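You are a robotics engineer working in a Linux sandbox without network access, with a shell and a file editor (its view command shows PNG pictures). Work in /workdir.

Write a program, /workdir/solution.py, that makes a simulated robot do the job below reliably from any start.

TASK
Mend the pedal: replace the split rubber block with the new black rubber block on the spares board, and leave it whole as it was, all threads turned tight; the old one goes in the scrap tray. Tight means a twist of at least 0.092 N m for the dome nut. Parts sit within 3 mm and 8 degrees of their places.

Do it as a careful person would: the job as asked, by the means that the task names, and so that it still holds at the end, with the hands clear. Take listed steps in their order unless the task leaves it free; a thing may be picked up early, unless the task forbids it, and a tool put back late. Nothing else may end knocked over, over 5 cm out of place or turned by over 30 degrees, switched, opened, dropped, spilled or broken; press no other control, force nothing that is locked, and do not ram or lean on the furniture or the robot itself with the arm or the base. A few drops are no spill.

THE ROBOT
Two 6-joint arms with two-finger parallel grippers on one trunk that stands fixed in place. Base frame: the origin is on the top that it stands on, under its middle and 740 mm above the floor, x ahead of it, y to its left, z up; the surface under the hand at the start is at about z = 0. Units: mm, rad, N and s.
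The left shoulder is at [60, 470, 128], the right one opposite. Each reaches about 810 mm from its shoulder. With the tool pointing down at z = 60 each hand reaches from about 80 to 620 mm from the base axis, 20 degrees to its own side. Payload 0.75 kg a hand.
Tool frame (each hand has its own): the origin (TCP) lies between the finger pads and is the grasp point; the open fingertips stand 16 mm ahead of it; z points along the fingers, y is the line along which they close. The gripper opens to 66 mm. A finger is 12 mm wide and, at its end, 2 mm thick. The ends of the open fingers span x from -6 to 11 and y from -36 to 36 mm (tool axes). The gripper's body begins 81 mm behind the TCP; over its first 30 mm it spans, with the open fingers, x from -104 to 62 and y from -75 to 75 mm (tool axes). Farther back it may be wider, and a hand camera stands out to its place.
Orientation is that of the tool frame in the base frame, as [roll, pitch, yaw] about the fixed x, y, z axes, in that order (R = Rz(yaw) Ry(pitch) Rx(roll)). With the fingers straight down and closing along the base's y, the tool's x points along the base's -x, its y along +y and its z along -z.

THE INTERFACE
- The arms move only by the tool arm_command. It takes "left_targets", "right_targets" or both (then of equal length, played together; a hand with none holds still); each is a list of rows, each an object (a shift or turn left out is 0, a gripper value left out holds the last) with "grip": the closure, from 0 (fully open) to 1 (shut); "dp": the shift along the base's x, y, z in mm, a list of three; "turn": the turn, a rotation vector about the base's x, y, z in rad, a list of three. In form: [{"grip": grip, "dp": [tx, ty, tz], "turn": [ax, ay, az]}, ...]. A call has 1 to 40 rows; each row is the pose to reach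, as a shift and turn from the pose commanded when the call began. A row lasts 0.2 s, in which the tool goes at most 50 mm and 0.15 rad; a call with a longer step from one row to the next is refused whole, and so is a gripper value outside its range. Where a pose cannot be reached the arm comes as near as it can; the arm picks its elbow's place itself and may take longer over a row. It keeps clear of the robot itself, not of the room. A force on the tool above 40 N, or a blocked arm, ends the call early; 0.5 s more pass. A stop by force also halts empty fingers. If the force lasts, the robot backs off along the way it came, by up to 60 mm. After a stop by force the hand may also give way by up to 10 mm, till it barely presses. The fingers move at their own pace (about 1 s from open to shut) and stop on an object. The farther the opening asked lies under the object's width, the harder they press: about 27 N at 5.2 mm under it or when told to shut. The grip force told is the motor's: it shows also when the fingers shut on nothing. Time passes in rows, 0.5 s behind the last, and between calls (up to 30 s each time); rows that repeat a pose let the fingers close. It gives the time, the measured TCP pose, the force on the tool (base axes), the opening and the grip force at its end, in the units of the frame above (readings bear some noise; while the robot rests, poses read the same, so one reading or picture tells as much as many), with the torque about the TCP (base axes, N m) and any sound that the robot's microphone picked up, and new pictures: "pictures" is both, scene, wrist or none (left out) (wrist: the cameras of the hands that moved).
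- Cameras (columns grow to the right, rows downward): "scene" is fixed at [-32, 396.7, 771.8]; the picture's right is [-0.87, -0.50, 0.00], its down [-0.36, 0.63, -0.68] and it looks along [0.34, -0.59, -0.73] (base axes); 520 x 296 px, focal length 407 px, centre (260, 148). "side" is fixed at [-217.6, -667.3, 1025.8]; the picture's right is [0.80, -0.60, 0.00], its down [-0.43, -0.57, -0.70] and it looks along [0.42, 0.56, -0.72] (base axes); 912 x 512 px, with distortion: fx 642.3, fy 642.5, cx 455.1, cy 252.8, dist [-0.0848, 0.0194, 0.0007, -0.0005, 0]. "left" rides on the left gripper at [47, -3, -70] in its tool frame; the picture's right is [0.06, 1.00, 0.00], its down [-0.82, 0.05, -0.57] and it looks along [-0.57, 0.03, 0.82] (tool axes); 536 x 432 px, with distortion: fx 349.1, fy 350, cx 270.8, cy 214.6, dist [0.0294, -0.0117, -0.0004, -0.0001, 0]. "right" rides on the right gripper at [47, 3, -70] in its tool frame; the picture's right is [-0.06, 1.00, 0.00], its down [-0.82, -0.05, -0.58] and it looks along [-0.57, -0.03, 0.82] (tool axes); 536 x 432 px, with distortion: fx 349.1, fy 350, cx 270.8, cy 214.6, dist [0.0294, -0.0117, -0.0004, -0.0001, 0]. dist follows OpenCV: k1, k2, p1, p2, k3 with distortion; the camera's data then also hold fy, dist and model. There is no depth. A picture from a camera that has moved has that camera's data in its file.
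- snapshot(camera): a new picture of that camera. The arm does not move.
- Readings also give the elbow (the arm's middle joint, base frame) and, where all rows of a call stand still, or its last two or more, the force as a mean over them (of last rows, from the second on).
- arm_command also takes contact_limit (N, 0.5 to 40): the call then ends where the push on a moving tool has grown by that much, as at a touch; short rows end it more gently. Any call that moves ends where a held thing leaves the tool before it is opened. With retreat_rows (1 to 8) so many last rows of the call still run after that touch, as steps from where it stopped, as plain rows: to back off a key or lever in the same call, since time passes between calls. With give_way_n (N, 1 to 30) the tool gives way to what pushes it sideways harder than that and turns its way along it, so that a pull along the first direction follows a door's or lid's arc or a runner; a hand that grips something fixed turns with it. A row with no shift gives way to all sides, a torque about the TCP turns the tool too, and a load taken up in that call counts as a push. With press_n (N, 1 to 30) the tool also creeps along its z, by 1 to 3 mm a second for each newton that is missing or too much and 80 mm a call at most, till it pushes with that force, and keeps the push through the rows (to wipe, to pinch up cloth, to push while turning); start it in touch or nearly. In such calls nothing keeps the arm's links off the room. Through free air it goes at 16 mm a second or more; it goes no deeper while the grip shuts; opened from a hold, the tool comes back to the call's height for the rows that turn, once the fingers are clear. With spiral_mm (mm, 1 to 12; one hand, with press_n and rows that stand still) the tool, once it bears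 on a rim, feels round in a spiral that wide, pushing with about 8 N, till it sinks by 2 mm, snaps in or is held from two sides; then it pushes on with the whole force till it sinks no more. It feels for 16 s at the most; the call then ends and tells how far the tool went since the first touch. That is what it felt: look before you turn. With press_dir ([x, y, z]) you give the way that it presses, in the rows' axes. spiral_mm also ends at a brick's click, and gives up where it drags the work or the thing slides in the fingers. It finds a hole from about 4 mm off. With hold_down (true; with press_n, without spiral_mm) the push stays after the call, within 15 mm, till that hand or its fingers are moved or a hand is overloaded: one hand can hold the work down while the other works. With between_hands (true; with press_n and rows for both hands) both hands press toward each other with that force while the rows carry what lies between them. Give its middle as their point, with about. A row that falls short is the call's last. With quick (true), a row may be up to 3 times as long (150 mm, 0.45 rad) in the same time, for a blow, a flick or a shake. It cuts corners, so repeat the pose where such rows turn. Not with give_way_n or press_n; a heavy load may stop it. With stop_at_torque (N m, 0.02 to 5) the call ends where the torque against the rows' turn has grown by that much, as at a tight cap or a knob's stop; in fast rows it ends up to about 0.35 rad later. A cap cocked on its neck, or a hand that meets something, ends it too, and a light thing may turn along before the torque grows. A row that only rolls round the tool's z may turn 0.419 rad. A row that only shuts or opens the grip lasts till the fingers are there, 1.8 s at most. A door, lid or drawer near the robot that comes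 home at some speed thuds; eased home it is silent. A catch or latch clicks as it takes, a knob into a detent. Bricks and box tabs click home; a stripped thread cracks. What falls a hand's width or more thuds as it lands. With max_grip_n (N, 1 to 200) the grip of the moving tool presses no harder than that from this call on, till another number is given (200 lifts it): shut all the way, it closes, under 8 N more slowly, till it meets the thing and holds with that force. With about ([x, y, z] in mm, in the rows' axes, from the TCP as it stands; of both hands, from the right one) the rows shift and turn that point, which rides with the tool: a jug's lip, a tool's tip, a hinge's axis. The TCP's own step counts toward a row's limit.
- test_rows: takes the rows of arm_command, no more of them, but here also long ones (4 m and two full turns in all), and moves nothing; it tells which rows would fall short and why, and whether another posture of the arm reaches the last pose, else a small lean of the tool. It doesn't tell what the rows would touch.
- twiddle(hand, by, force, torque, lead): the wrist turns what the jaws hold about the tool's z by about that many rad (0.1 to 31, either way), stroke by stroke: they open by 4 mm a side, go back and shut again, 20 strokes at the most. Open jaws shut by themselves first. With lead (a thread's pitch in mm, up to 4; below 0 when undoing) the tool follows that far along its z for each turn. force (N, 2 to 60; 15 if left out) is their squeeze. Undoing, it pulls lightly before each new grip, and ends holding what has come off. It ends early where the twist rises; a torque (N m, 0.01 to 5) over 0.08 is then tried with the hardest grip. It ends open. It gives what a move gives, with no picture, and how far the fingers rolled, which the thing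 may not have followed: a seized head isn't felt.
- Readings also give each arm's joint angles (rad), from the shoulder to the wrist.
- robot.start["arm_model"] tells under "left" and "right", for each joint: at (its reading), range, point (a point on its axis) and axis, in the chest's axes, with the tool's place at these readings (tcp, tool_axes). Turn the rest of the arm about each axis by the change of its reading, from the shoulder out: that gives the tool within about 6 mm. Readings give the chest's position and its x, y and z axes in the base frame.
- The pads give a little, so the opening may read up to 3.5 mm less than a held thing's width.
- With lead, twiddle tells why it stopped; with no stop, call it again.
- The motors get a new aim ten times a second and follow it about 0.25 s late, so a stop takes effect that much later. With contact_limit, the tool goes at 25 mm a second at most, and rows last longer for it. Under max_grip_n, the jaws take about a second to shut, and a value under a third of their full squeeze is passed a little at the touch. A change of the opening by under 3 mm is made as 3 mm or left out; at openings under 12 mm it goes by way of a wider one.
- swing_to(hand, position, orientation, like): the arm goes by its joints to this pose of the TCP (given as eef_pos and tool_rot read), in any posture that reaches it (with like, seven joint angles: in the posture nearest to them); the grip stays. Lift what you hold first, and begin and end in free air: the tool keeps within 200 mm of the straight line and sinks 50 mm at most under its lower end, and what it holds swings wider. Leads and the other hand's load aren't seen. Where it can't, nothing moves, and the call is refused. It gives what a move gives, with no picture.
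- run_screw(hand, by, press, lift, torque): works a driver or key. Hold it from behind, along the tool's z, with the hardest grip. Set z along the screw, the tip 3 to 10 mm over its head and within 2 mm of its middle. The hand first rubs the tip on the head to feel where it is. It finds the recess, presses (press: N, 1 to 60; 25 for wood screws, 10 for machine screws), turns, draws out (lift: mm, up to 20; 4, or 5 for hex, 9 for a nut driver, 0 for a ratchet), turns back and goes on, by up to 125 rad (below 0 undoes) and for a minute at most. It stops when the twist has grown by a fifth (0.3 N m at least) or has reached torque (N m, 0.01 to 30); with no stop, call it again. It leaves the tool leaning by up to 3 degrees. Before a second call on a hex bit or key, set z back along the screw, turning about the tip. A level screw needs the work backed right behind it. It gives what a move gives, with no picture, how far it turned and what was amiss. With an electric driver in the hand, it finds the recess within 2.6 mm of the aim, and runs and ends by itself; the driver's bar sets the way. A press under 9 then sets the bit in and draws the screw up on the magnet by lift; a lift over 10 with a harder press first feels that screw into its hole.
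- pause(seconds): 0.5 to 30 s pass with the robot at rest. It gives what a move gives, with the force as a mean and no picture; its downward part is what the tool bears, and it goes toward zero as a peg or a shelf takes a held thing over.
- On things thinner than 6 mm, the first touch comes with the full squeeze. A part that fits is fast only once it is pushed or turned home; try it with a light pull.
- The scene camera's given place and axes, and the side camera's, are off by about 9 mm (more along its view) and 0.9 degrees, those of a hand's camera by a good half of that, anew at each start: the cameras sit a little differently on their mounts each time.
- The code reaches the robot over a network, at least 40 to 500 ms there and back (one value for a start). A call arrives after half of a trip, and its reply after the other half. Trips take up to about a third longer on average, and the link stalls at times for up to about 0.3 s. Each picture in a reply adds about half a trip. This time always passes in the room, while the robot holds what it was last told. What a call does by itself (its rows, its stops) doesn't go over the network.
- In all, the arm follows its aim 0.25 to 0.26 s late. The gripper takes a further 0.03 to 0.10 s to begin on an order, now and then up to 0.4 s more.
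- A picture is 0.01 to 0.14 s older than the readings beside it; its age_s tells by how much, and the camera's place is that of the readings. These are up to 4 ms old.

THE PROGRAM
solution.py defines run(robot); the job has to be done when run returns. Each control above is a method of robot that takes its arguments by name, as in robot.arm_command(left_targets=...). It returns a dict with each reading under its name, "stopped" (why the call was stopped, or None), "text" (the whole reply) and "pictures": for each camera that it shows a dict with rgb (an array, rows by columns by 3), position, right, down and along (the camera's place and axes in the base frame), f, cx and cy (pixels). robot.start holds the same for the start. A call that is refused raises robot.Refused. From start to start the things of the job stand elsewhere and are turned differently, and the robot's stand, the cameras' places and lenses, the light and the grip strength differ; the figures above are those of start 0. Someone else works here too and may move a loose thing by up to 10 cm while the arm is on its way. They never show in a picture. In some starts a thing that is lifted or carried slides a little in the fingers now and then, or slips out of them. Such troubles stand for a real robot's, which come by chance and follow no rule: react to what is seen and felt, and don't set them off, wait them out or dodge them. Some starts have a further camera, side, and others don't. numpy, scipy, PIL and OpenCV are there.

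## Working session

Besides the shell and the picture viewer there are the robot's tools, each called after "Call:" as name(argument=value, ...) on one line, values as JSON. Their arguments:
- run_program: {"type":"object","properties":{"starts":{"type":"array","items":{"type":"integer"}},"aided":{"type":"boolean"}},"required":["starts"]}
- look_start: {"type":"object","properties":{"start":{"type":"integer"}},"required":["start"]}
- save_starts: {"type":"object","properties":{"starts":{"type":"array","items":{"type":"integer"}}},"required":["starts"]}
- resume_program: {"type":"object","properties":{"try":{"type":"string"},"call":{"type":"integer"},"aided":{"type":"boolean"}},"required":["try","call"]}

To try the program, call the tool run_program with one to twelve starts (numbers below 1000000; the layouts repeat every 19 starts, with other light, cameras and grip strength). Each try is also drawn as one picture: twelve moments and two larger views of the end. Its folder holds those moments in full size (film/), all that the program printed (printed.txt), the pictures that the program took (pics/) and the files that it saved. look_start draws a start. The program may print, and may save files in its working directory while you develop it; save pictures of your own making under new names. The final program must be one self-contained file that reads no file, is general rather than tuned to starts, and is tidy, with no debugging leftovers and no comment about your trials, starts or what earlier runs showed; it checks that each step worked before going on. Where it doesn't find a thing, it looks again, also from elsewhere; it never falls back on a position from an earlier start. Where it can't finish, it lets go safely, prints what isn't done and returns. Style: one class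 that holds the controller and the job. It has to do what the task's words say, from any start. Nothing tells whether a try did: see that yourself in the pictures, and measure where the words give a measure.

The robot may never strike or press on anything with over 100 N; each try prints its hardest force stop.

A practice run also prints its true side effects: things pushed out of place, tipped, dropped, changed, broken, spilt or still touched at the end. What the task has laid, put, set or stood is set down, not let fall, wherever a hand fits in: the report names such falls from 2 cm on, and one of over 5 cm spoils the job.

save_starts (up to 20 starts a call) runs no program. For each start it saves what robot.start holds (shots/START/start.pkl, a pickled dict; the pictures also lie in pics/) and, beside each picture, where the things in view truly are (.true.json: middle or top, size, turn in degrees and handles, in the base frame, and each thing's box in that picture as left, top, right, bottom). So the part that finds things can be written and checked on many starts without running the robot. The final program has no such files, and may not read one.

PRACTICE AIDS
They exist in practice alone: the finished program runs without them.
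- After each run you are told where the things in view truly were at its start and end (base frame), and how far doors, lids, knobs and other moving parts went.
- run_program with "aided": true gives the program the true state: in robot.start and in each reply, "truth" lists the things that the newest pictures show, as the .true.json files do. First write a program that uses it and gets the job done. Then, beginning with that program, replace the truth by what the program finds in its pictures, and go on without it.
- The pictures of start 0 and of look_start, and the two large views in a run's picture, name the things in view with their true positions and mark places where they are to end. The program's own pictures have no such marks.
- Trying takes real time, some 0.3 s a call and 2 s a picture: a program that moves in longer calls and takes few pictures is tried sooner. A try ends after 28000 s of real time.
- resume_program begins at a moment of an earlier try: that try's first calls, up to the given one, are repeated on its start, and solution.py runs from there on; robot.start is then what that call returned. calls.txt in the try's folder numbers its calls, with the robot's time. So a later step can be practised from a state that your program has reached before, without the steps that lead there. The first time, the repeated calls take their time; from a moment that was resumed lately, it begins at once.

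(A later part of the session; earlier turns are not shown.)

```bash
cd /workdir; sed -n 1230,1700p solution.py
```

```text
    def best_drag(self, thing):
        """The arm, its tool's pose on top of a thing, and the shift that best bring the thing into the open."""
        shape, scene = placed(thing.pose, thing.shape), self.obstacles(thing)
        top = np.r_[shape[0].points[:, :2].mean(0), shape[0].points[:, 2].max() + 2]

        def room(shift):
            return min(apart(placed(frame(shift), shape), scene), 50)

        shifts = [turn(Z * k * PI / 8) @ X * far for k in range(16) for far in (30, 60, 90)]
        shifts = [shift for shift in shifts if on_table(top + shift)
                  and min(room(shift * k / 6) for k in range(1, 7)) > min(room(0 * X), 4) - 2 - self.tries]
        tools = [pointing_down(top, k * PI / 6, lean) @ spun(X, tilt) @ flat(z=-TIP)
                 for k in range(12) for lean in (0, .3, -.3, .6, -.6) for tilt in (0, .3, -.3, .55, -.55)]
        tools = sorted(((self.crowding(T, thing, width=0) + 5 * T[2, 2], T) for T in tools), key=lambda way: way[0])
        shifts.sort(key=lambda shift: norm(shift) / 8 - room(shift))
        for shift in sorted(shifts, key=lambda shift: not self.can_grasp(thing, frame(shift) @ thing.pose)):
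            for (cost, T), arm in itertools.product(tools, self.arms):
                if cost < np.inf and all(self.strain(arm, thing, frame(shift * share) @ T, 25, False)
                                         + self.crowding(frame(shift * share) @ T, thing, width=0) < np.inf
                                         for share in (0, .5, 1)):
                    return arm, T, shift
        raise RuntimeError(f'no hand gets at the {thing.name}')

    def use(self, arm):
        """Gets the other arm out of the way."""
        for other in self.arms:
            if other is not arm and norm(self.joints(other) - self.home(other)) > .2:
                self.travel(other, self.home(other))

    def come_to(self, arm, thing, target, width):
        """Brings the fingers to a thing, looking on the way. target() is the tool's pose there."""
        self.use(arm)
        self.travel(arm, self.reach(arm, target() @ flat(z=-50)), thing.hold.opening)
        for back in (50, 25):
            self.go(arm, target() @ flat(z=-back), near=2, tries=2)
            self.see(self.look(arm), thing)
        if width != thing.hold.opening:
            self.grip(arm, width)
        self.go(arm, target(), step=8)

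    def close_on(self, arm, thing):
        self.grip(arm, 0)
        if not self.holds(arm, thing):
            thing.sure = False
            raise RuntimeError(f'the fingers missed the {thing.name}')

    def rise(self, arm, by, step=6., until=None):
        self.follow(arm, self.line(arm, self.joints(arm), flat(z=by) @ self.tool(arm), step), until=until)

    def pick(self, arm, thing, grasp):
        self.come_to(arm, thing, lambda: self.where(thing) @ grasp, thing.hold.opening)
        self.see(self.look(arm), thing)
        self.close_on(arm, thing)
        lift = self.lift_for(thing)
        self.take(arm, thing)
        self.rise(arm, lift)

    def drag(self, thing):
        """Drags a loose thing that no grasp gets at into the open, with the shut fingertips on its top."""
        arm, tool, shift = self.best_drag(thing)
        offset = inv(thing.pose) @ tool
        self.come_to(arm, thing, lambda: thing.pose @ offset, 0)
        pressed = flat(z=-8) @ self.tool(arm)
        down = self.line(arm, self.joints(arm), pressed, 3)
        thing.pose, thing.sure = frame(shift) @ thing.pose, False
        self.follow(arm, down + self.line(arm, down[-1], frame(shift) @ pressed, 5))
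        self.withdraw(arm, 45)

    def hover(self, arm, place, goal):
        """Brings the held thing just over its goal, looking on the way. Gives the goal in the base frame."""
        def there():
            return self.where(place.base) @ goal if place.base else goal

        def tool(height):
            return flat(z=place.entry + height) @ there() @ inv(arm.load.pose)

        self.use(arm)
        aside = frame(tool(22)[:3, 0] * (-25, -25, 0)) @ tool(22)
        hides_rod = place.entry > 20 and self.room(arm, [self.reach(arm, aside)]) > 9
        start = aside if hides_rod else tool(22)
        if norm(gap(self.tool(arm), start)[:3]) > 40:
            self.travel(arm, self.reach(arm, start))
        if hides_rod:
            self.go(arm, aside, near=3, step=8, tries=2)
            self.see_pedal(self.look(arm))
        for height, near in ((22, 2), (5, .7), (5, .7), (5, .7)):
            self.go(arm, tool(height), near=near, step=8)
            view = self.look(arm)
            self.see_load(view)
            if place.base and not hides_rod:
                self.see(view, place.base)
            off = gap(self.tool(arm), tool(5))
            if norm(off[:2]) < (.8 if place.entry else 4) and height == 5:
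                break
        return there()

    def lower(self, arm, pose, step=2.):
        """Lowers the held thing toward a pose, and tells by how much it stays above."""
        self.follow(arm, self.line(arm, self.joints(arm), pose @ inv(arm.load.pose), step))
        off = gap(self.where(arm.load), pose)
        return off[2]

    def thread(self, arm, place, goal):
        """Gets the held thing onto the end of its rod, feeling round for the hole if it stays on the rim."""
        depth = 20 if place.entry > 20 else 7
        for _ in range(4):
            there = self.hover(arm, place, goal)
            target, sank = flat(z=place.entry - depth) @ there, False
            if self.lower(arm, target) > depth / 2 + 1.3:
                self.follow(arm, [self.joints(arm)] * 2, until='', press_n=4, spiral_mm=3, press_dir=[0, 0, -1])
                sank = 'it sank' in (self.reading['stopped'] or '')
            off = gap(self.where(arm.load), target)
            if off[2] < depth / 2 + (3.5 if sank else 2) and norm(off[:2]) < 4.5:
                return there
            self.rise(arm, 21 + depth - off[2])
        raise RuntimeError(f'the {arm.load.name} does not go onto its rod')

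    def withdraw(self, arm, by=35):
        self.follow(arm, self.line(arm, self.joints(arm), self.tool(arm) @ flat(z=-by), 8))

    def put(self, arm, place, goal):
        thing = arm.load
        goal = (self.thread if place.entry else self.hover)(arm, place, goal)
        blocked = gap(self.where(thing), goal)[2] > 12 and self.lower(arm, flat(z=4) @ goal, 5) > 25
        if blocked or not 0 < place.entry <= 7 and self.lower(arm, flat(z=-3) @ goal) > 10:
            self.free[norm(CELLS - goal[:3, 3] * (1, 1, 0), axis=2) < 40] = 0
            raise RuntimeError(f'something is in the {thing.name}\'s way')
        self.leave(arm)
        self.grip(arm, thing.hold.opening)
        self.withdraw(arm)
        view, thing.sure = self.look(arm), False
        if thing.on == 'pedal':
            self.see_pedal(view, thing)
        thing.sure = (self.examine if thing.shape is NUT and thing.on == 'table' else self.track)(view, thing)
        if not thing.sure:
            raise RuntimeError(f'the {thing.name} is not where it was put')

    def hand_over(self, giver):
        """Turns the held plate over: the other hand takes it from the opposite side."""
        thing, taker = giver.load, next(arm for arm in self.arms if arm is not giver)
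        meeting = {arm.name: frame((250, 0, 300), np.c_[Z, -arm.side * X, -arm.side * Y]) for arm in self.arms}
        self.use(giver)
        self.travel(giver, self.reach(giver, meeting[giver.name] @ flat(z=-100)))
        self.travel(taker, self.reach(taker, meeting[taker.name] @ flat(z=-100)), 66)
        self.go(giver, meeting[giver.name] @ flat(z=-TIP), near=5)
        self.see_load(self.look(giver))
        pose = self.where(thing)
        straight = pointing_down(Z * (thing.hold.pinch - thing.hold.depth + TIP))
        grasp = max((side @ straight for side in thing.hold.sides), key=lambda grasp: (pose @ grasp)[2, 0])
        for back in (50, 22):
            self.go(taker, pose @ grasp @ flat(z=-back), near=2, tries=2)
            view = self.look(taker)
            found = fit(view, thing.shape, pose, (8, 8, 8, .05, .05, .05), self.fingers_in(view), (20, 12, 6, 3, 3))
            pose = found.pose if found.score > .3 else pose
        self.go(taker, pose @ grasp, step=8, near=1.5, tries=2)
        self.close_on(taker, thing)
        giver.load, taker.load, thing.pose = None, thing, inv(self.tool(taker)) @ pose
        self.take(taker, thing)
        self.grip(giver, 66)
        for arm in (giver, taker):
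            self.withdraw(arm, 80)

    def bring(self, thing, place):
        """Takes a thing to a place, by way of the table if one grasp won't do."""
        for _ in range(5):
            self.find(thing)
            if place.base:
                self.find(place.base)
            if thing.on != 'arm':
                choice = self.best_grasp(thing, place) or self.best_grasp(thing, self.free_place(thing, place))
                if choice is None and thing.on == 'table':
                    self.drag(thing)
                    continue
                if choice is None:
                    break
                arm, twin, grasp = choice
                thing.pose = thing.pose @ twin
                self.pick(arm, thing, grasp)
            if thing is self.plate and thing.pose[2, 2] > 0:
                self.hand_over(self.holder_of(thing))
            arm = self.holder_of(thing)
            goal = self.best_goal(arm, thing, thing.pose, place)
            if goal:
                return self.put(arm, place, goal[1])
            self.set_down(arm, place)
        raise RuntimeError(f'there is no way to take the {thing.name} to its place')

    def set_down(self, arm, onward=None):
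        place = self.free_place(arm.load, onward)
        goal = self.best_goal(arm, arm.load, arm.load.pose, place)
        if goal is None:
            raise RuntimeError(f'there is no room for the {arm.load.name}')
        self.put(arm, place, goal[1])

    # ------------------------------------------------------------ places

    def tray_place(self):
        """A place has goals, relative to its base, with their costs. A rod ends `entry` above the goal."""
        spots = [(x, y) for x in (-30, 0, 30) for y in (-15, 0, 15)]
        yaws = np.arange(8) * PI / 4
        return Record(base=self.tray, goals=[flat(x, y, 4 + 33, yaw) for x, y in spots for yaw in yaws],
                      costs=np.repeat(norm(spots, axis=1) / 300, len(yaws)), entry=0., steepest=1.)

    def free_place(self, thing, onward=None):
        """Spots of bare table, the better the roomier and the nearer to the pedal.

        onward: the place where the thing goes next; the arm nearest to it has to reach the spot.
        """
        def distance(points):
            return np.min([(points @ s.planes[:, :3].T + s.planes[:, 3]).max(-1) for s in self.scene(thing)], axis=0)

        ways = [(0, thing.rests[0])]
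        if thing.shape is NUT:
            ways += [(1, flat(z=2) @ spun(X, tilt)) for tilt in (.35, -.35)]
        if thing.shape is NUT and self.where(thing)[2, 2] < -.7:
            ways.append((5, flat(z=9) @ spun(Y, 1.9) @ flat(z=-7)))
        elif max((self.where(thing) @ twin)[2, 2] for twin in thing.hold.twins) < .7:
            ways.append((5, thing.rests[-1]))
        poses = np.array([flat(*spot, k * PI / 4) for spot in CELLS[::5, ::5][self.free[::5, ::5] > 20]
                          for k in range(8)]).reshape(-1, 4, 4)
        spots, corners = poses[:, :3, 3], thing.shape[0].points[::2]
        spans = {arm.name: norm((spots - arm.shoulder)[:, :2], axis=1) for arm in self.arms}
        awkward = norm(spots - self.pedal[:3, 3], axis=1) / 500 - np.minimum(distance(spots + Z * 115), 115) / 150
        awkward += np.maximum(260 - np.minimum(*spans.values()), 0) / 40 + self.doubt * self.dice.random(len(spots))
        if onward and onward.base:
            arm = self.nearer_arm(self.where(onward.base) @ onward.goals[0])
            awkward += np.maximum(spans[arm.name] - 530, 0) / 60
        goals, costs = [], []
        for cost, way in ways:
            under = carry(way, np.vstack([corners, corners / 2, 0 * Z])) * (1, 1, 0) + Z / 2
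            under = under @ poses[:, :3, :3].transpose(0, 2, 1) + spots[:, None]
            room = np.minimum(distance(under) - 12, self.free[cell_of(under)]).min(1)
            cost = cost + awkward - np.minimum(room, 45) / 100
            order = np.argsort(cost)
            best = sorted({k for span in spans.values() for k in order[((room > 12) & (span < 560))[order]][:160]})
            if abs(way[2, 2]) < .5:
                best = [k for k in best[::3] if self.can_grasp(thing, poses[k] @ way, .96)]
            goals += list(poses[best] @ way)
            costs += list(cost[best])
        if not goals:
            raise RuntimeError(f'there is no room for the {thing.name}')
        return Record(base=None, goals=goals, costs=np.array(costs) - min(costs), entry=0., steepest=1.)

    def rod_place(self, thing):
        goals = [thing.seat @ twin for twin in thing.hold.twins if twin[2, 2] > 0]
        return Record(base=self.holder, goals=goals, costs=np.zeros(len(goals)),
                      entry=ROD_TOP - thing.seat[2, 3] - thing.hold.foot, steepest=.4 if thing.shape is NUT else .7)

    def nearer_arm(self, pose):
        return min(self.arms, key=lambda arm: norm(pose[:3, 3] - arm.shoulder))

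    # ------------------------------------------------------------ the nuts

    def wrench(self, arm, nut, roll):
        """The tool's pose on a nut that is on its rod, with the last joint at roll."""
        hold = nut.hold
        q = self.reach(arm, pointing_down(carry(self.where(nut), Z * (hold.pinch - hold.depth + TIP))))
        T = forward(arm.shoulder, np.r_[q[:5], roll])
        return frame(carry(self.where(nut), Z * hold.pinch), T[:3, :3]) @ flat(z=hold.depth - TIP)

    def free_roll(self, arm, nut):
        """The widest range of the last joint in which the hand turns freely on a nut."""
        rolls, scene = np.linspace(-2.85, 2.85, 39), self.scene(nut)
        free = [apart(placed(self.wrench(arm, nut, roll), hand_body(nut.hold.opening)), scene) > 16 for roll in rolls]
        runs = [[roll for roll, _ in run] for clear, run in itertools.groupby(zip(rolls, free), lambda pair: pair[1])
                if clear]
        run = max(runs, key=len, default=[])
        if len(run) < 10:
            raise RuntimeError(f'there is no room to turn the {nut.name}')
        return run[0], run[-1]

    def on_flats(self, arm, nut, limits):
        """The angle of the last joint, just inside the first limit, at which the fingers face the nut's flats."""
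        turned = yaw_of(inv(self.wrench(arm, nut, limits[0])) @ self.where(nut))
        way = np.sign(limits[1] - limits[0])
        return limits[0] + way * (way * turned % HEX)

    def come_to_nut(self, nut, way):
        """Gives the arm whose open fingers are now round the nut, and its limits for turning that way."""
        self.find(nut)
        arm = self.nearer_arm(self.where(nut))
        limits = self.free_roll(arm, nut)[::way]
        self.come_to(arm, nut, lambda: self.wrench(arm, nut, self.on_flats(arm, nut, limits)), nut.hold.opening)
        return arm, limits

    def grip_nut(self, arm, nut, limits):
        """Takes a new grip on a nut, at the first limit of the last joint."""
        for _ in range(3):
            if self.width(arm) < nut.hold.opening - 4:
                self.grip(arm, nut.hold.opening)
            roll = self.on_flats(arm, nut, limits)
            self.follow(arm, self.roll(self.joints(arm), roll))
            pose = self.wrench(arm, nut, roll)
            if norm(gap(pose, self.tool(arm))[:3]) > 1.5:
                self.go(arm, pose, near=1.5, tries=3)
            self.close_on(arm, nut)
            if gap(self.tool(arm), pose)[2] < 4:
                break

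    def turn_nut(self, arm, nut, to, step=.4, **options):
        """Turns the gripped nut till the last joint is at an angle, and tells whether it got there."""
        q = self.joints(arm)
        through = self.follow(arm, self.roll(q, to, step), **options)
        angle = q[5] - self.joints(arm)[5]
        height = np.clip(nut.pose[2, 3] + angle / (2 * PI) * PITCH, NUT_SEAT, NUT_FREE)
        nut.pose = flat(*nut.seat[:2, 3], height, yaw_of(nut.pose) + angle)
        return through

    def undo(self, nut):
        """Unscrews a nut, and ends holding it over its rod."""
        arm, limits = self.come_to_nut(nut, -1)
        turns = (NUT_FREE - nut.pose[2, 3]) / PITCH + .35
        while turns > -4:
            self.grip_nut(arm, nut, limits)
            turns -= (self.joints(arm)[5] - limits[1]) / (2 * PI)
            self.turn_nut(arm, nut, limits[1])
            if turns < 0:
                before = self.tool(arm)
                self.rise(arm, 28, 4, until='left the tool')
                if self.tool(arm)[2, 3] - before[2, 3] > 15 and self.holds(arm, nut):
                    nut.pose = inv(self.pedal) @ self.tool(arm) @ inv(before) @ self.where(nut)
                    return self.take(arm, nut)
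                if self.holds(arm, nut):
                    self.follow(arm, self.line(arm, self.joints(arm), before, 4))
        raise RuntimeError(f'the {nut.name} does not come off')

    def pull_on(self, arm, nut, limits):
        """Turns a nut on a little with a new grip, and gives the twist that this took."""
        roll = min(self.joints(arm)[5] - .7, limits[1] - HEX - .3)
        self.grip_nut(arm, nut, (max(roll, limits[0]), limits[1]))
        twists = []
        for _ in range(3):
            self.turn_nut(arm, nut, self.joints(arm)[5] + .07, .05)
            twists.append(self.reading[arm.name + '_wrist_torque'][2])
        if np.mean(twists) > FIRM:
            nut.pose = nut.pose @ spun(Z, .14)
        return np.mean(twists)

    def do_up(self, nut):
        """Screws a nut down till it is tight, and gives the twist; None if it jams or finds no thread."""
        arm, limits = self.come_to_nut(nut, 1)
        snug, twists, turns = nut.pose[2, 3] < NUT_SEAT + 1.5, [0, 0], 0
        while min(twists[-2:]) < (FIRM if len(twists) < 12 else TIGHT) and turns < 11 and len(twists) < 18:
            if snug:
                twists.append(self.pull_on(arm, nut, limits))
                snug = twists[-1] > FIRM / 2
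            else:
                self.grip_nut(arm, nut, limits)
                turns += (limits[1] - self.joints(arm)[5]) / (2 * PI)
                snug = not self.turn_nut(arm, nut, limits[1], .4 if nut.pose[2, 3] > NUT_SEAT + 2 else .2,
                                         until='torque', stop_at_torque=.11)
        self.grip(arm, nut.hold.opening)
        self.withdraw(arm)
        return twists[-1] if nut.pose[2, 3] < NUT_SEAT + 1.2 and min(twists[-2:]) >= TIGHT else None

    # ------------------------------------------------------------ the steps

    def take_off(self, thing):
        """Takes a nut or the plate off the pedal, and sets it down on the table."""
        self.find(thing)
        if thing.on == 'pedal' and thing.shape is NUT:
            self.undo(thing)
        if thing.on == 'arm':
            self.set_down(self.holder_of(thing), self.rod_place(thing))
        elif thing.on == 'pedal':
            self.bring(thing, self.free_place(thing, self.rod_place(thing)))

    def scrap(self, thing):
        for _ in range(2):
            self.find(thing)
            self.find(self.tray)
            if thing.on == 'table' and self.support(thing.pose[:3, 3], thing) == 4:
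                return
            self.bring(thing, self.tray_place())
        raise RuntimeError(f'the {thing.name} does not stay in the tray')

    def put_on(self, thing):
        """Sets a block or the plate on its rods, and checks that it sits there."""
        for _ in range(3):
            self.find(thing)
            if thing.on == 'pedal':
                offs = [gap(thing.pose, goal) for goal in self.rod_place(thing).goals]
                if any(norm(off[:3]) < 3 and norm(off[3:]) < .12 for off in offs):
                    thing.pose = flat(*thing.seat[:3, 3], yaw_of(thing.pose))
                    return
            self.bring(thing, self.rod_place(thing))
        raise RuntimeError(f'the {thing.name} does not sit right')

    def fasten(self, nut):
        self.find(nut)
        if nut.on != 'pedal':
            self.bring(nut, self.rod_place(nut))
            nut.pose = flat(*nut.seat[:3, 3], yaw_of(nut.pose))
        twist = self.do_up(nut)
        if twist is None:
            self.undo(nut)
            raise RuntimeError(f'the {nut.name} did not run down its thread')
        print(f'The {nut.name} is tight at about {twist:.2f} N m.')

    def recover(self):
        """After a mishap: notes what has been lost, lifts the hands clear and doubts what it knew."""
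        self.reading = self.robot.pause(seconds=.5)
        for arm in self.arms:
            if arm.load and not self.holds(arm, arm.load):
                arm.load.sure = False
                self.leave(arm)
            if not arm.load:
                self.grip(arm, max(22, self.width(arm) + 6) if self.width(arm) < 55 else 66)
            if self.tool(arm)[2, 3] < 225:
                self.rise(arm, 235 - self.tool(arm)[2, 3], 8)
            self.reset(arm, self.motors(arm)[0])
        self.holder.sure = False
        for thing in self.things:
            thing.sure &= thing.on != 'table'

    def attempt(self, step, *things):
        """Runs a step till it works, and tells whether it did."""
        for self.tries in range(7):
            try:
                if self.tries:
                    self.recover()
                step(*things)
                return True
            except (RuntimeError, ValueError, self.robot.Refused) as trouble:
                print(f'Trouble: {trouble}.')
        return False

    def let_go(self, arm):
        """Lowers the held thing where the hand is till it touches something, and opens."""
        bottom = min(s.points[:, 2].min() for s in placed(self.tool(arm), self.hand(arm)))
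        path = self.line(arm, self.joints(arm), flat(z=-bottom) @ self.tool(arm), 5)
        self.follow(arm, path, until='', contact_limit=15)
        opening = arm.load.hold.opening
        self.leave(arm)
        self.grip(arm, opening)
        self.withdraw(arm)

    def clear_off(self):
        """Sets down what is still held, and takes both hands away from the work."""
        for arm in self.arms:
            if arm.load:
                (self.set_down if self.tries < 3 else self.let_go)(arm)
        for arm in self.arms:
            if norm(self.joints(arm) - self.home(arm)) > .2:
                self.travel(arm, self.home(arm))

    def run(self):
        first, second = self.nuts
        steps = [('find the pedal', self.get_ready),
                 ('find the scrap tray', self.find, self.tray),
                 ('find the new block', self.find, self.new),
                 ('take off the first nut', self.take_off, first),
                 ('take off the second nut', self.take_off, second),
                 ('take off the end plate', self.take_off, self.plate),
                 ('put the split block in the tray', self.scrap, self.old),
                 ('fit the new block', self.put_on, self.new),
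                 ('fit the end plate', self.put_on, self.plate),
                 ('fasten the second nut', self.fasten, second),
                 ('fasten the first nut', self.fasten, first)]
        while steps and self.attempt(*steps[0][1:]):
            del steps[0]
        self.attempt(self.clear_off)
        print('Not done: ' + '; '.join(step[0] for step in steps) + '.' if steps else 'The pedal is mended.')


def run(robot):
    PedalJob(robot).run()
```

```bash
cd /workdir; ls; ls -d */ | head -30; find . -maxdepth 3 -name '*4010*' | head
```

```text
my
pics
runs
shots
solution.py
start0
my/
pics/
runs/
shots/
start0/
./runs/051_start4010
./runs/050_start4010
./runs/052_start4010
```

```bash
cd /workdir/runs; ls 050_start4010 051_start4010 052_start4010; cat 050_start4010/printed.txt; grep -n -i "force\|stop" 050_start4010/calls.txt | head -20; ls ../my
```

```text
050_start4010:
calls.txt
film
film.png
pics
printed.txt
solution.py

051_start4010:
calls.txt
film
film.png
log.txt
pics
printed.txt
solution.py
st

052_start4010:
calls.txt
film
film.png
pics
printed.txt
solution.py
Trouble: the left arm was stopped: stopped in row 1 (left hand): the force on the tool passed its limit at 40 N (the readings are from after the stop); the commanded pose is now the measured one.
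The second dome nut is tight at about 0.23 N m.
The first dome nut is tight at about 0.23 N m.
The pedal is mended.
__pycache__
arm.py
build.py
bundle.py
cal.pkl
core.py
dbg.py
dev_stub.py
e1.py
e2.py
e3.py
e4.py
e5.py
e6.py
e7.py
e8.py
ed.py
final.py
geo.py
harness.py
job.py
kin.py
l.sh
lint.py
m.sh
mont.py
mount.pkl
old
plan.py
pv.py
t1.py
t10.py
t11.py
t12.py
t13.py
t14.py
t15.py
t16.py
t17.py
t18.py
t19.py
t2.py
t20.py
t21.py
t22.py
t23.py
t24.py
t25.py
t26.py
t27.py
t28.py
t29.py
t3.py
t30.py
t31.py
t32.py
t33.py
t34.py
t35.py
t36.py
t37.py
t38.py
t39.py
t4.py
t40.py
t41.py
t42.py
t43.py
t44.py
t45.py
t46.py
t47.py
t48.py
t49.py
t5.py
t50.py
t6.py
t7.py
t8.py
t9.py
v.py
vis.py
x.py
x2.py
x3.py
z1.png
z2.png
```

```bash
cd /workdir/runs; wc -l 051_start4010/log.txt; grep -n "passed its limit" 051_start4010/log.txt | cut -c1-200; n=$(grep -n "passed its limit" 051_start4010/log.txt | head -1 | cut -d: -f1); sed -n "$((n-14)),$((n+14))p" 051_start4010/log.txt | cut -c1-260; cat ../my/dev_stub.py; cat ../my/dbg.py | head -150
```

```text
915 051_start4010/log.txt
import sys; sys.path.insert(0,'/workdir/my')
from harness import *
def run(robot):
    go(Dev(Logged(robot)))
from core import *
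import pickle,glob
def grid(ims,nc):
    h=max(i.shape[0] for i in ims); w=max(i.shape[1] for i in ims); nr=(len(ims)+nc-1)//nc
    o=np.zeros((nr*h,nc*w,3),np.uint8)
    for k,i in enumerate(ims): o[k//nc*h:k//nc*h+i.shape[0],k%nc*w:k%nc*w+i.shape[1]]=i
    return o
def save(im,n='z1.png'): cv2.imwrite('/workdir/my/'+n,np.ascontiguousarray(im[...,::-1]))
def draw(v,shapes,cover=(),sc=2,crop=None,txt=None,gamma=.8):
    im=cv2.resize((255*(np.clip(v.rgb,0,255)/255.)**gamma).astype(np.uint8),None,fx=sc,fy=sc,interpolation=cv2.INTER_CUBIC if sc>1 else cv2.INTER_AREA)
    if len(shapes):
        o=outline(v,placed(inv(v.camera),shapes),placed(inv(v.camera),cover),step=3.5/sc)
        for u in (o.uv+.5)*sc-.5: im[int(round(u[1])),int(round(u[0]))]=(0,255,0)
    if crop: im=im[int(crop[1]*sc):int(crop[3]*sc),int(crop[0]*sc):int(crop[2]*sc)].copy()
    if txt is not None: cv2.putText(im,str(txt),(4,14),0,.45,(255,255,0),1,cv2.LINE_AA)
    return im
np.set_printoptions(linewidth=200,suppress=True,precision=2)sed: invalid option -- '1'
Usage: sed [OPTION]... {script-only-if-no-other-script} [input-file]...

  -n, --quiet, --silent
                 suppress automatic printing of pattern space
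      --debug
                 annotate program execution
  -e script, --expression=script
                 add the script to the commands to be executed
  -f script-file, --file=script-file
                 add the contents of script-file to the commands to be executed
  --follow-symlinks
                 follow symlinks when processing in place
  -i[SUFFIX], --in-place[=SUFFIX]
                 edit files in place (makes backup if SUFFIX supplied)
  -l N, --line-length=N
                 specify the desired line-wrap length for the 'l' command
  --posix
                 disable all GNU extensions.
  -E, -r, --regexp-extended
                 use extended regular expressions in the script
                 (for portability use POSIX -E).
  -s, --separate
                 consider files as separate rather than as a single,
                 continuous long stream.
      --sandbox
                 operate in sandbox mode (disable e/r/w commands).
  -u, --unbuffered
                 load minimal amounts of data from the input files and flush
                 the output buffers more often
  -z, --null-data
                 separate lines by NUL characters
      --help     display this help and exit
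      --version  output version information and exit

If no -e, --expression, -f, or --file option is given, then the first
non-option argument is taken as the sed script to interpret.  All
remaining arguments are names of input files; if no input files are
specified, then the standard input is read.

GNU sed home page: <https://www.gnu.org/software/sed/>.
General help using GNU software: <https://www.gnu.org/gethelp/>.
```

```bash
cd /workdir/runs; cat ../my/harness.py; cat 051_start4010/printed.txt | head -40; grep -n -i "stop" 051_start4010/log.txt | cut -c1-220 | head; cat 052_start4010/printed.txt | head -60 | cut -c1-250
```

```text
import pickle,time,os,traceback,copy
from dbg import *
class Logged:
    """records calls"""
    def __init__(s,r): s.r=r; s.start=r.start; s.Refused=r.Refused; s.n=0; s.f=open('log.txt','w'); s.truth=None
    def __getattr__(s,name):
        def call(**k):
            s.n+=1
            try: o=getattr(s.r,name)(**k)
            except s.Refused as e:
                s.note(f'#{s.n} {name} REFUSED',e); raise
            if name=='snapshot': s.truth=o.get('truth')
            h=k.get('hand') or ('left' if 'left_targets' in k else 'right' if 'right_targets' in k else None)
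            if h and h+'_width' in o:
                keep=[l for l in o['text'].split('\n') if not l.startswith(('left_','right_','chest','t:','stops so far','left joints','right joints'))]
                ex={a:b for a,b in k.items() if not a.endswith('_targets') and name!='swing_to'}
                s.f.write(f"#{s.n} {name[:3]} {h[0]} r{len(k.get(h+'_targets',[]))} {ex or ''} t {o['t']} p {o[h+'_eef_pos']} F {o[h+'_wrist_force']} Tz {o[h+'_wrist_torque'][2]} w {o[h+'_width']} g {o[h+'_gripper_force']} q6 {o[h+'_joint angles'][6]} {'!! '+' / '.join(keep) if keep else ''}\n")
            else: s.f.write(f"#{s.n} {name} {k if name!='test_rows' else o['text']}\n")
            s.f.flush(); return o
        return call
    def note(s,*a): print(*a,file=s.f); s.f.flush()
from job import *
NAMES={'holder':'pedal holder','end plate':'pedal end plate','first dome nut':'dome nut','second dome nut':'dome nut','split block':'split rubber block','new block':'black rubber block','sound block':'black rubber block','scrap tray':'scrap tray'}
MID={'holder':67,'end plate':5.2,'first dome nut':7.7,'second dome nut':7.7,'scrap tray':15}
class Dev(PedalJob):
    skip=0
    def note(s,*a): s.robot.note('   ',*a)
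    def state(s):
        d={k:v for k,v in s.__dict__.items() if k not in('robot','views','pedal_fits','reading')}
        d['reading']={k:v for k,v in s.reading.items() if k!='pictures'}; d['calls']=s.robot.n
        fits=[a.finger_fits for a in s.arms]
        for a in s.arms: a.finger_fits=[]
        b=pickle.dumps(d)
        for a,f in zip(s.arms,fits): a.finger_fits=f
        return b
    def look(s,arm):
        v=super().look(arm)
        os.makedirs('st',exist_ok=True)
        pickle.dump((s.state(),arm.name,cv2.imencode('.webp',v.rgb,[cv2.IMWRITE_WEBP_QUALITY,101])[1],{k:x for k,x in v.__dict__.items() if k not in('rgb','arm')},s.robot.truth),open(f'st/v{s.robot.n}.pkl','wb'))
        if s.robot.truth and s.free is not None and len(s.pedal_fits)!=1 and getattr(s,'step',0)>0:
            for t in s.things:
                c=[u for u in s.robot.truth if u['name']==NAMES.get(t.name) and 'centre' in u]
                if t.on and c:
                    p=carry(s.where(t),Z*MID.get(t.name,0)); u=min(c,key=lambda u:norm(p-u['centre'])); e=np.array(u['centre'])-p
                    key=(t.name,tuple(u['centre']))
                    if t.on=='arm' or (norm(e)>9 and (len(c)>1 or not u['name'].startswith(('dome','black'))) and key not in s.__dict__.setdefault('told',set())):
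                        s.note('truth' if t.on=='arm' else 'OFF',t.name,t.on,u['centre'],'yaw',u['yaw'],'tilt',u.get('tilt'),'err',e.round(1)); s.__dict__.setdefault('told',set()).add(key)
        return v
    def attempt(s,step,*things):
        k=s.step=getattr(s,'count',0); 
        if k<s.skip: s.count=k+1; return True
        os.makedirs('st',exist_ok=True)
        open(f'st/s{k}.pkl','wb').write(s.state())
        if k==1: pickle.dump([{a:b for a,b in v.__dict__.items() if a!='arm'}|{'name':v.arm.name} for v in s.views],open('st/views.pkl','wb'))
        s.robot.note('STEP',k,step.__name__,[t.name for t in things],'after call',s.robot.n,'t',s.reading['t'])
        s.count=k+1
        if k>=getattr(s,'stop',99): raise SystemExit
        return super().attempt(step,*things)
def rundir(run): return sorted(glob.glob(f'/workdir/runs/{run}*'))[0]
def unstate(b,robot=None,cls=Dev):
    j=cls.__new__(cls); j.__dict__.update(pickle.loads(b)); j.views=[]; j.pedal_fits=[]; j.dice=np.random.default_rng(0)
    for t in j.things:
        if t.name.endswith('nut'): t.shape,t.hold,t.rests=NUT,NUT_HOLD,NUT_RESTS
        if t.name.endswith('plate'): t.shape,t.hold,t.rests=PLATE,PLATE_HOLD,PLATE_RESTS
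        if t.name=='leaflet': t.shape=LEAFLET_WITH_MARGIN
        if t.name.endswith('block'): t.hold,t.rests,t.shape=BLOCK_HOLD,BLOCK_RESTS,SPLIT_BLOCK if t.shape[0].tone=='grey' else BLOCK
    if robot is not None: j.robot=Logged(robot); j.robot.n=j.calls; j.reading={**j.reading,**robot.start}
    else: j.robot=Record(note=print,n=j.calls)
    return j
def restore(run,k,robot=None,cls=Dev):
    d=rundir(run); j=unstate(open(f'{d}/st/s{k}.pkl','rb').read(),robot,cls)
    if os.path.exists(d+'/st/views.pkl'):
        j.views=[Record(arm=j.arms[v['name']=='right'],**v) for v in pickle.load(open(d+'/st/views.pkl','rb'))]
    j.skip=k; j.count=0; woods(j,d)
    return j
WOODS={}
def woods(j,d):
    if getattr(j.arms[0],'wood',None) is None:
        if d not in WOODS:
            fs=[pickle.load(open(f,'rb')) for f in sorted(glob.glob(d+'/st/v[0-9]*.pkl'),key=lambda f:int(f.split('/v')[-1][:-4]))[:8]]
            WOODS[d]=[wood_tint([tints(Record(rgb=cv2.imdecode(f[2],1))) for f in ([f for f in fs if f[1]==a.name] or fs)]) for a in j.arms]
        for a,w in zip(j.arms,WOODS[d]): a.wood=w
def view(run,n):
    b,name,im,d,truth=pickle.load(open(f'{rundir(run)}/st/v{n}.pkl','rb')); j=unstate(b); woods(j,rundir(run))
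    v=Record(rgb=cv2.imdecode(im,1),arm=j.arms[name=='right'],truth=truth,**d); return j,v
def go(j):
    try: j.run()
    except SystemExit: pass
    except Exception: j.note('CRASH',traceback.format_exc()); print(traceback.format_exc())
def restore_at(run,n,robot):
    b,name,im,d,truth=pickle.load(open(f'{rundir(run)}/st/v{n}.pkl','rb')); j=unstate(b,robot)
    d=rundir(run); j.views=[Record(arm=j.arms[v['name']=='right'],**v) for v in pickle.load(open(d+'/st/views.pkl','rb'))]
    j.skip=j.step; j.count=0
    return j,j.arms[name=='right']
class Fuzz(Dev):
    """lets chosen loads fall, to practise the recovery"""
    def take(s,arm,thing):
        super().take(arm,thing); s.origin=s.tool(arm)[:3,3].copy()
    def follow(s,arm,path,width=None,until=None,**o):
        key=arm.load and (arm.load.name,s.step)
        if key in s.drops and not o:
            for k,q in enumerate(path):
                if norm(forward(arm.shoulder,q)[:3,3]-s.origin)>s.drops[key]:
                    del s.drops[key]
                    super().follow(arm,path[:k+1]); s.note('DROP',key,s.where(arm.load)[:3,3])
                    super().follow(arm,[s.joints(arm)],arm.load.hold.across+8); super().follow(arm,[s.joints(arm)],0)
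                    raise RuntimeError('practice drop')
        return super().follow(arm,path,width,until,**o)
def resume(robot,cls=Dev):
    """finds the logged step that began at this moment"""
    t=robot.start['t']; best=[]
    for f in glob.glob('/workdir/runs/*/log.txt'):
        for l in open(f):
            if l.startswith('STEP'):
                tt=float(l.split()[-1])
                if abs(tt-t)<8:
                    run,k=f.split('/')[-2],int(l.split()[1])
                    if k and run[:3]>='031' and os.path.exists(f[:-7]+f'st/s{k}.pkl'):
                        r=pickle.load(open(f[:-7]+f'st/s{k}.pkl','rb'))['reading']
                        best.append((abs(tt-t)+sum(norm(np.subtract(r[a+'_eef_pos'],robot.start[a+'_eef_pos'])) for a in('left','right')),run,k))
    d,run,k=min(best); j=restore(run,k,robot,cls); j.note('resumed',run,k,d)
    if j.views: pickle.dump([{a:b for a,b in v.__dict__.items() if a!='arm'} for v in j.views],open((os.makedirs('st',exist_ok=True),'st/views.pkl')[1],'wb'))
    return j
def lay_upside_down(j):
    t=j.plate; j.step=8
    arm,twin,grasp=j.best_grasp(t,j.rod_place(t)); j.pick(arm,t,grasp)
    keep=t.hold.sides; t.hold.sides=[flat(x=-27,z=9.5)@spun(X,PI),flat(x=27,z=9.5)@spun(Z,PI)@spun(X,PI)]
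    try: j.hand_over(arm)
    finally: t.hold.sides=keep
    j.set_down(j.holder_of(t)); t.sure=False; t.pose=flat(*t.pose[:2,3],0,yaw_of(t.pose))
class Chance(Dev):
    """lets loads fall at random points of their way, to practise the recovery"""
    share=.5
    def travel(s,arm,goal,width=None):
        if not hasattr(s,'rng'): s.rng=np.random.default_rng(int(abs(s.reading['t']*10+s.pedal[0,3]*1000))); s.dropped={}
        if arm.load and s.dropped.get(s.step,0)<1 and s.rng.random()<s.share:
            path=s.route(arm,goal)
            if path and len(path)>5:
                k=s.rng.integers(1,max(2,int(len(path)*.8))); s.dropped[s.step]=1
                s.follow(arm,path[:k+1]); s.note('DROP',arm.load.name,s.where(arm.load)[:3,3],'row',k,'of',len(path),'pedal frame',(inv(s.pedal)@s.where(arm.load))[:3,3])
                s.follow(arm,[s.joints(arm)],arm.load.hold.across+8); s.follow(arm,[s.joints(arm)],0)
                raise RuntimeError('practice drop')
        return super().travel(arm,goal,width)
The second dome nut is tight at about 0.22 N m.
The first dome nut is tight at about 0.16 N m.
The pedal is mended.
639:#325 arm l r2 {'press_n': 4, 'spiral_mm': 3, 'press_dir': [0, 0, -1]} t 638.4 p [158.3, 41.9, 142.4] F [-0.2, 1.1, 1.9] Tz 0.02 w 11.4 g 24.5 q6 1.241 !! the left tool went since the first touch: [-10.5, -4.7, -11.2]
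697:#352 arm l r14 {'stop_at_torque': 0.11} t 671.1 p [168.5, 49.0, 146.8] F [2.3, -5.2, 0.1] Tz 0.03 w 11.1 g 23.9 q6 -2.868 
708:#359 arm l r15 {'stop_at_torque': 0.11} t 683.9 p [168.0, 49.7, 147.8] F [1.5, -2.6, 0.0] Tz 0.02 w 11.1 g 24.2 q6 -2.864 
717:#365 arm l r15 {'stop_at_torque': 0.11} t 696.0 p [168.7, 48.9, 146.6] F [1.4, -6.7, -1.9] Tz 0.0 w 11.1 g 24.0 q6 -2.869 
724:#370 arm l r15 {'stop_at_torque': 0.11} t 707.0 p [168.3, 49.2, 147.2] F [1.4, 0.3, -5.0] Tz 0.02 w 11.1 g 24.0 q6 -2.868 
729:#374 arm l r15 {'stop_at_torque': 0.11} t 717.7 p [169.2, 47.9, 145.2] F [1.2, -4.7, -4.8] Tz 0.03 w 11.1 g 23.9 q6 -2.866 
736:#379 arm l r15 {'stop_at_torque': 0.11} t 727.8 p [168.9, 48.7, 143.8] F [0.8, -6.5, 0.6] Tz 0.01 w 11.1 g 24.1 q6 -2.869 
741:#383 arm l r28 {'stop_at_torque': 0.11} t 740.2 p [168.7, 48.8, 143.2] F [1.9, -3.2, 0.3] Tz 0.04 w 11.1 g 24.1 q6 -2.873 
752:#390 arm l r28 {'stop_at_torque': 0.11} t 752.5 p [167.7, 50.5, 143.4] F [-1.3, 1.9, 0.0] Tz -0.16 w 11.1 g 24.1 q6 0.609 !! stopped in row 12 (left hand): the torque grew by the amount asked; the commanded pose is n
857:#449 arm r r13 {'stop_at_torque': 0.11} t 835.6 p [205.5, -24.7, 146.4] F [0.5, -1.4, -4.3] Tz 0.01 w 11.1 g 23.8 q6 2.806 
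{'stopped': None, 'left_eef_pos': [96.2, 183.4, 15.3], 'left_tool_rot': [3.119, -0.016, -2.365], 'left_wrist_force': [-1.7, 6.1, 20.1], 'left_wrist_torque': [0.19, 0.06, 0.0], 'left_width': 11.4, 'left_gripper_force': 23.9, 'left_joint angles': [1.42
[('dome nut', [93.0, 177.0, 8.0], 0), ('dome nut', [93.0, -179.0, 8.0], 0)]
[-1.2, 4.5, 20.4] [96.2, 183.2, 14.9]
```

```bash
cd /workdir/runs; cat > /tmp/rel.py <<'E'
import glob,re,numpy as np
rows=[]
for f in sorted(glob.glob('0[3-5]*_start*/log.txt')):
    L=[l for l in open(f) if l.startswith('#') and ' arm ' in l]
    P=[]
    for l in L:
        m=re.search(r'#(\d+) arm (.) r(\d+) .*?p (\[.*?\]) F (\[.*?\]) Tz \S+ w (\S+) g (\S+)',l)
        if m: P.append((int(m[1]),m[2],int(m[3]),eval(m[4]),eval(m[5]),float(m[6]),float(m[7])))
    for z,a,b in zip(P,P[1:],P[2:]):
        if a[1]==b[1] and b[2]==1 and a[6]>10 and a[5]>5 and b[5]>a[5]+5 and a[3][2]<110 and z[3][2]>a[3][2]+2:
            rows.append((f,a[0],a[5],a[3][2],z[4][2],a[4][2],b[4][2],b[3][2]-a[3][2],np.hypot(a[3][0]-60,abs(a[3][1])-470)))
print(len(rows))
for lo,hi,n in((9,14,'nut'),(20,25.5,'block'),(26,32,'plate')):
    A=np.array([r[2:] for r in rows if lo<r[2]<hi]); print(n,len(A))
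    for k,name in((2,'F above'),(3,'F held'),(4,'F open'),(5,'dz')): print('  ',name,np.percentile(A[:,k],[0,5,25,50,75,95,100]).round(1))
for r in sorted(rows,key=lambda r:-max(r[5],r[6]))[:15]: print(r)
E
python /tmp/rel.py
```

```text
187
nut 77
   F above [-3.4 -2.1 -1.4 -0.6  0.5  1.9  2.9]
   F held [-0.4  0.8  6.3 10.6 14.9 19.7 23.1]
   F open [-2.2 -0.8 -0.1  0.3  0.9  6.5 17.4]
   dz [-3.9 -3.  -1.8 -1.  -0.4 -0.1  1.3]
block 68
   F above [-3.5 -2.7 -1.2 -0.2  1.3  2.3 17.6]
   F held [-1.7  0.3  4.4 10.8 13.8 20.  27.1]
   F open [-1.5 -1.1 -0.5  0.   0.5  1.   1.2]
   dz [-15.1  -4.1  -2.3  -1.4  -0.7   0.    9.8]
plate 40
   F above [-4.2 -3.2 -1.9 -0.8  0.4  1.6  1.7]
   F held [-0.3  0.5  2.8  7.7 12.5 20.8 25.6]
   F open [-1.4 -1.2 -0.6 -0.4  0.   8.5 19.5]
   dz [-2.8 -2.7 -1.  -0.5 -0.2  0.3  3.5]
('047_start300/log.txt', 226, 22.3, 60.5, 0.1, 27.1, 0.2, -4.200000000000003, np.float64(283.9035927916376))
('039_start201/log.txt', 218, 27.9, 16.6, 1.7, 25.6, 19.5, -1.3000000000000007, np.float64(178.48299638901182))
('039_start204/log.txt', 199, 28.1, 18.4, 1.1, 23.3, 10.1, -0.6999999999999993, np.float64(229.4358298086853))
('039_start206/log.txt', 195, 11.1, 15.3, 2.4, 23.1, 6.4, 0.09999999999999964, np.float64(155.72684418558032))
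('040_start206/log.txt', 240, 12.7, 17.3, 1.9, 22.8, 4.3, -1.6000000000000014, np.float64(175.47791883881004))
('037_start17/log.txt', 315, 22.4, 59.6, -2.3, 21.5, -0.2, -4.399999999999999, np.float64(363.6194851764685))
('031_start20/log.txt', 198, 28.0, 16.9, -4.2, 20.7, -0.8, -1.3999999999999986, np.float64(301.52421129985566))
('031_start36/log.txt', 228, 22.4, 57.3, 1.6, 20.7, 0.0, -3.3999999999999986, np.float64(360.6421495055729))
('031_start20/log.txt', 114, 10.8, 18.1, 2.1, 20.5, 0.7, -1.2000000000000028, np.float64(281.6886934188165))
('031_start20/log.txt', 172, 10.8, 18.0, -0.1, 20.0, 0.4, -2.9000000000000004, np.float64(286.0365885686655))
('039_start205/log.txt', 224, 22.3, 61.4, -0.1, 20.0, 0.4, -2.8999999999999986, np.float64(285.8847495058105))
('047_start305/log.txt', 222, 22.3, 59.4, 0.6, 19.9, 0.7, -3.1000000000000014, np.float64(361.3654244667024))
('032_start26/log.txt', 116, 11.0, 18.8, -1.4, 19.6, 6.7, -2.3000000000000007, np.float64(346.78653376392805))
('051_start4010/log.txt', 120, 11.1, 16.5, -0.5, 18.7, 1.4, -1.4000000000000004, np.float64(282.65289667717894))
('032_start25/log.txt', 230, 22.7, 61.2, -1.1, 18.5, 0.3, -2.1000000000000014, np.float64(344.8525047030977))
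```

```bash
cd /workdir/runs; cat 052_start4010/solution.py; cat 052_start4010/printed.txt | cut -c1-900; cat 052_start4010/calls.txt | tail -8 | cut -c1-200; sed -n 215,232p 039_start201/log.txt | cut -c1-200; grep -n "^#21[4-9]\|^#22[0-2]" 039_start201/log.txt | cut -c1-200
```

```text
def run(robot):
    s=robot.start
    print({k:v for k,v in s.items() if k.startswith('left') or k=='stopped'})
    o=robot.snapshot(camera='left')
    print([(u['name'],u['centre'],u.get('tilt')) for u in o['truth'] if u['name']=='dome nut'])
    o=robot.pause(seconds=1); print(o['left_wrist_force'],o['left_eef_pos'])
{'stopped': None, 'left_eef_pos': [96.2, 183.4, 15.3], 'left_tool_rot': [3.119, -0.016, -2.365], 'left_wrist_force': [-1.7, 6.1, 20.1], 'left_wrist_torque': [0.19, 0.06, 0.0], 'left_width': 11.4, 'left_gripper_force': 23.9, 'left_joint angles': [1.428, 0.054, 0.0, 2.29, 0.037, 0.806, 2.176], 'left_elbow': [70.9, 395.1, 423.8], "left joints allow a turn about the tool's z of": [5.236, -0.873]}
[('dome nut', [93.0, 177.0, 8.0], 0), ('dome nut', [93.0, -179.0, 8.0], 0)]
[-1.2, 4.5, 20.4] [96.2, 183.2, 14.9]
176 404.9 s arm_command
177 405.8 s arm_command
178 406.7 s arm_command
179 407.6 s arm_command
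180 407.8 s snapshot
181 409.7 s arm_command
182 409.9 s snapshot
183 411.7 s pause
    fit first dome nut 0.6 71 0.9 [ 0.07  0.34  0.01  0.03 -0.02 -9.79] 1.0
    fit first dome nut 0.24 65 0.83 [-1.34 -0.69 -0.35 -0.   -0.03  0.91] -1.0
    fit first dome nut 0.41 65 0.86 [-0.73 -0.74 -0.75  0.02 -0.06  6.04] -1.0
    fit first dome nut 0.39 57 0.84 [-0.74 -0.77 -0.63  0.06 -0.04 -9.05] -1.0
    fit first dome nut 0.24 61 0.74 [ 1.65 -0.32  0.12  0.    0.   -2.43] -0.0
    fit first dome nut 0.23 65 0.74 [ 2.23  0.88  0.06 -0.    0.01 -8.91] -0.0
    fit first dome nut 0.21 75 0.75 [ 0.77  0.3  -0.1  -0.01 -0.    3.03] 0.0
    fit first dome nut 0.21 76 0.74 [ 0.57  0.75 -0.2   0.   -0.02 -0.03] 0.0
    fit first dome nut 0.19 76 0.73 [ 1.07  0.63  0.01 -0.01  0.01 -0.48] -0.0
    fit first dome nut 0.2 76 0.73 [ 0.43  1.39 -0.11 -0.   -0.    1.1 ] -0.0
    fit first dome nut 0.23 75 0.74 [ 0.32  0.83 -0.15  0.    0.02  1.2 ] 0.0
    fit first dome nut 0.24 74 0.75 [ 0.32  1.5  -0.06 -0.01  0.01  1.64] -0.0
    fit first dome nut 0.21 75 0.76 [-0.09  2.17  0.02  0.   -0.    6.2 ] 0.0
    fit first dome nut 0.26 65 0.75 [-0.76  2.16  0.15 -0.   -0.    0.73] -0.0
    fit first dome nut 0.21 78 0.75 [-1.54  1.15 -0.08  0.   -0.   -7.81] -0.0
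    fit first dome nut 0.17 73 0.72 [-1.77  0.85 -0.11  0.   -0.    2.22] -0.0
    fit first dome nut 0.17 73 0.69 [-2.6  -0.47 -0.18 -0.01 -0.01 -3.59] -0.0
    fit first dome nut 0.15 75 0.7 [-1.98 -0.86 -0.21 -0.    0.    2.65] 0.0
370:#214 snapshot {'camera': 'left'}
373:#215 arm l r2  t 424.0 p [102.4, 296.5, 23.5] F [-0.3, -0.4, 0.9] Tz -0.02 w 27.9 g 32.9 q6 -0.951 
375:#216 arm l r1  t 424.8 p [102.4, 297.2, 21.9] F [-0.5, -0.5, 1.7] Tz 0.01 w 27.9 g 32.5 q6 -0.946 
377:#217 snapshot {'camera': 'left'}
380:#218 arm l r5  t 426.6 p [102.7, 296.7, 16.6] F [-2.7, 7.8, 25.6] Tz 0.04 w 27.9 g 32.9 q6 -0.958 
382:#219 arm l r1  t 427.9 p [99.6, 298.7, 15.3] F [-11.6, 9.9, 19.5] Tz 0.12 w 41.6 g 0.1 q6 -0.956 
383:#220 arm l r5  t 429.4 p [105.1, 295.9, 49.5] F [-0.2, -0.3, -2.5] Tz 0.0 w 44.0 g 0.0 q6 -0.965 
384:#221 snapshot {'camera': 'left'}
388:#222 arm l r28  t 435.9 p [280.9, 409.5, 295.2] F [-2.0, -0.8, -2.4] Tz 0.01 w 44.0 g 0.1 q6 0.033 
```

```bash
cd /workdir; cat > solution.py <<'E'
def run(robot):
    s=robot.start
    print(s['left_wrist_force'],s['left_eef_pos'])
    for k in range(3):
        o=robot.arm_command(left_targets=[{'dp':[0,0,2]}])
        print('up',o['left_wrist_force'],o['left_eef_pos'],o['stopped'])
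    o=robot.arm_command(left_targets=[{'grip':1-22/66}])
    print('open',o['left_wrist_force'],o['left_eef_pos'],o['stopped'])
    o=robot.arm_command(left_targets=[{'dp':[0,0,8*k]} for k in range(1,6)])
    print('up',o['left_wrist_force'],o['left_eef_pos'],o['stopped'])
E
sed -n 176,186p runs/050_start4010/calls.txt; grep -n "t=\|resum" runs/052_start4010/* 2>/dev/null | head -3
```

```text
176 404.9 s arm_command
177 405.8 s arm_command
178 406.7 s arm_command
179 407.6 s arm_command
180 407.8 s snapshot
181 409.7 s arm_command
182 410.6 s arm_command
183 411.8 s pause
184 412.9 s arm_command
185 419.3 s arm_command
186 420.2 s swing_to
```

Call:
resume_program(try="050_start4010", call=181)

```text
start 4010: the program ran to its end; ended at 415 s after 5 calls; force stops 0; side effects: none; picture: runs/053_start4010/film.png
truly, at the start (base frame, mm): pedal holder middle [182.0, 14.0, 67.0], turned -64.0 degrees; black rubber block middle [167.0, 45.0, 88.0], turned -64.0 degrees; black rubber block middle [385.0, 148.0, 33.0], turned -15.0 degrees; pedal end plate middle [182.0, 14.0, 126.0], turned -64.0 degrees; dome nut middle [167.0, 45.0, 132.0], turned -64.0 degrees; dome nut middle [197.0, -16.0, 132.0], turned -64.0 degrees; split rubber block middle [197.0, -16.0, 88.0], turned -64.0 degrees; scrap tray top [273.0, -174.0, 4.0], turned -100.0 degrees; scrap tray middle [273.0, -174.0, 15.0], turned -100.0 degrees; spares board middle [277.0, 221.0, 16.0], turned -85.0 degrees; pedal leaflet middle [534.0, 38.0, 133.0], turned -93.0 degrees
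truly, at the end (base frame, mm): pedal holder middle [182.0, 15.0, 67.0], turned -64.0 degrees; black rubber block middle [167.0, 45.0, 88.0], turned -64.0 degrees; black rubber block middle [385.0, 148.0, 33.0], turned -15.0 degrees; pedal end plate middle [182.0, 15.0, 127.0], turned -64.0 degrees; dome nut middle [93.0, 179.0, 8.0], turned 135.0 degrees; dome nut middle [93.0, -179.0, 8.0], turned -136.0 degrees; split rubber block middle [197.0, -16.0, 88.0], turned -64.0 degrees; scrap tray top [273.0, -174.0, 4.0], turned -100.0 degrees; spares board middle [277.0, 221.0, 16.0], turned -85.0 degrees; folded blue shorts middle [361.0, -460.0, 24.0], turned -89.0 degrees; folded blue shorts middle [367.0, -454.0, 8.0], turned -91.0 degrees; scrap tray middle [273.0, -174.0, 15.0], turned -100.0 degrees; folded orange t-shirt middle [359.0, 457.0, 31.0], turned -89.0 degrees; folded orange t-shirt middle [368.0, 462.0, 10.0], turned -91.0 degrees; orange t-shirt middle [634.0, -355.0, 35.0], its own corners (two of the hem, then the upper outer ends) [[553.0, -350.0, 2.0], [629.0, -332.0, 1.0], [650.0, -453.0, 1.0], [573.0, -282.0, 3.0]], the middle of its top edge [726.0, -407.0, 2.0], 17% lying open
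[-1.7, 6.1, 20.1] [96.2, 183.4, 15.3]
up [-2.0, 0.2, 17.6] [96.1, 183.3, 15.1] None
up [-0.7, -1.6, 10.9] [96.1, 183.3, 15.1] None
up [-1.2, -0.8, 3.4] [96.1, 184.0, 15.3] None
open [0.0, -0.4, 0.0] [96.8, 184.8, 15.4] None
up [1.0, -0.3, -1.9] [95.8, 190.4, 45.5] None
```

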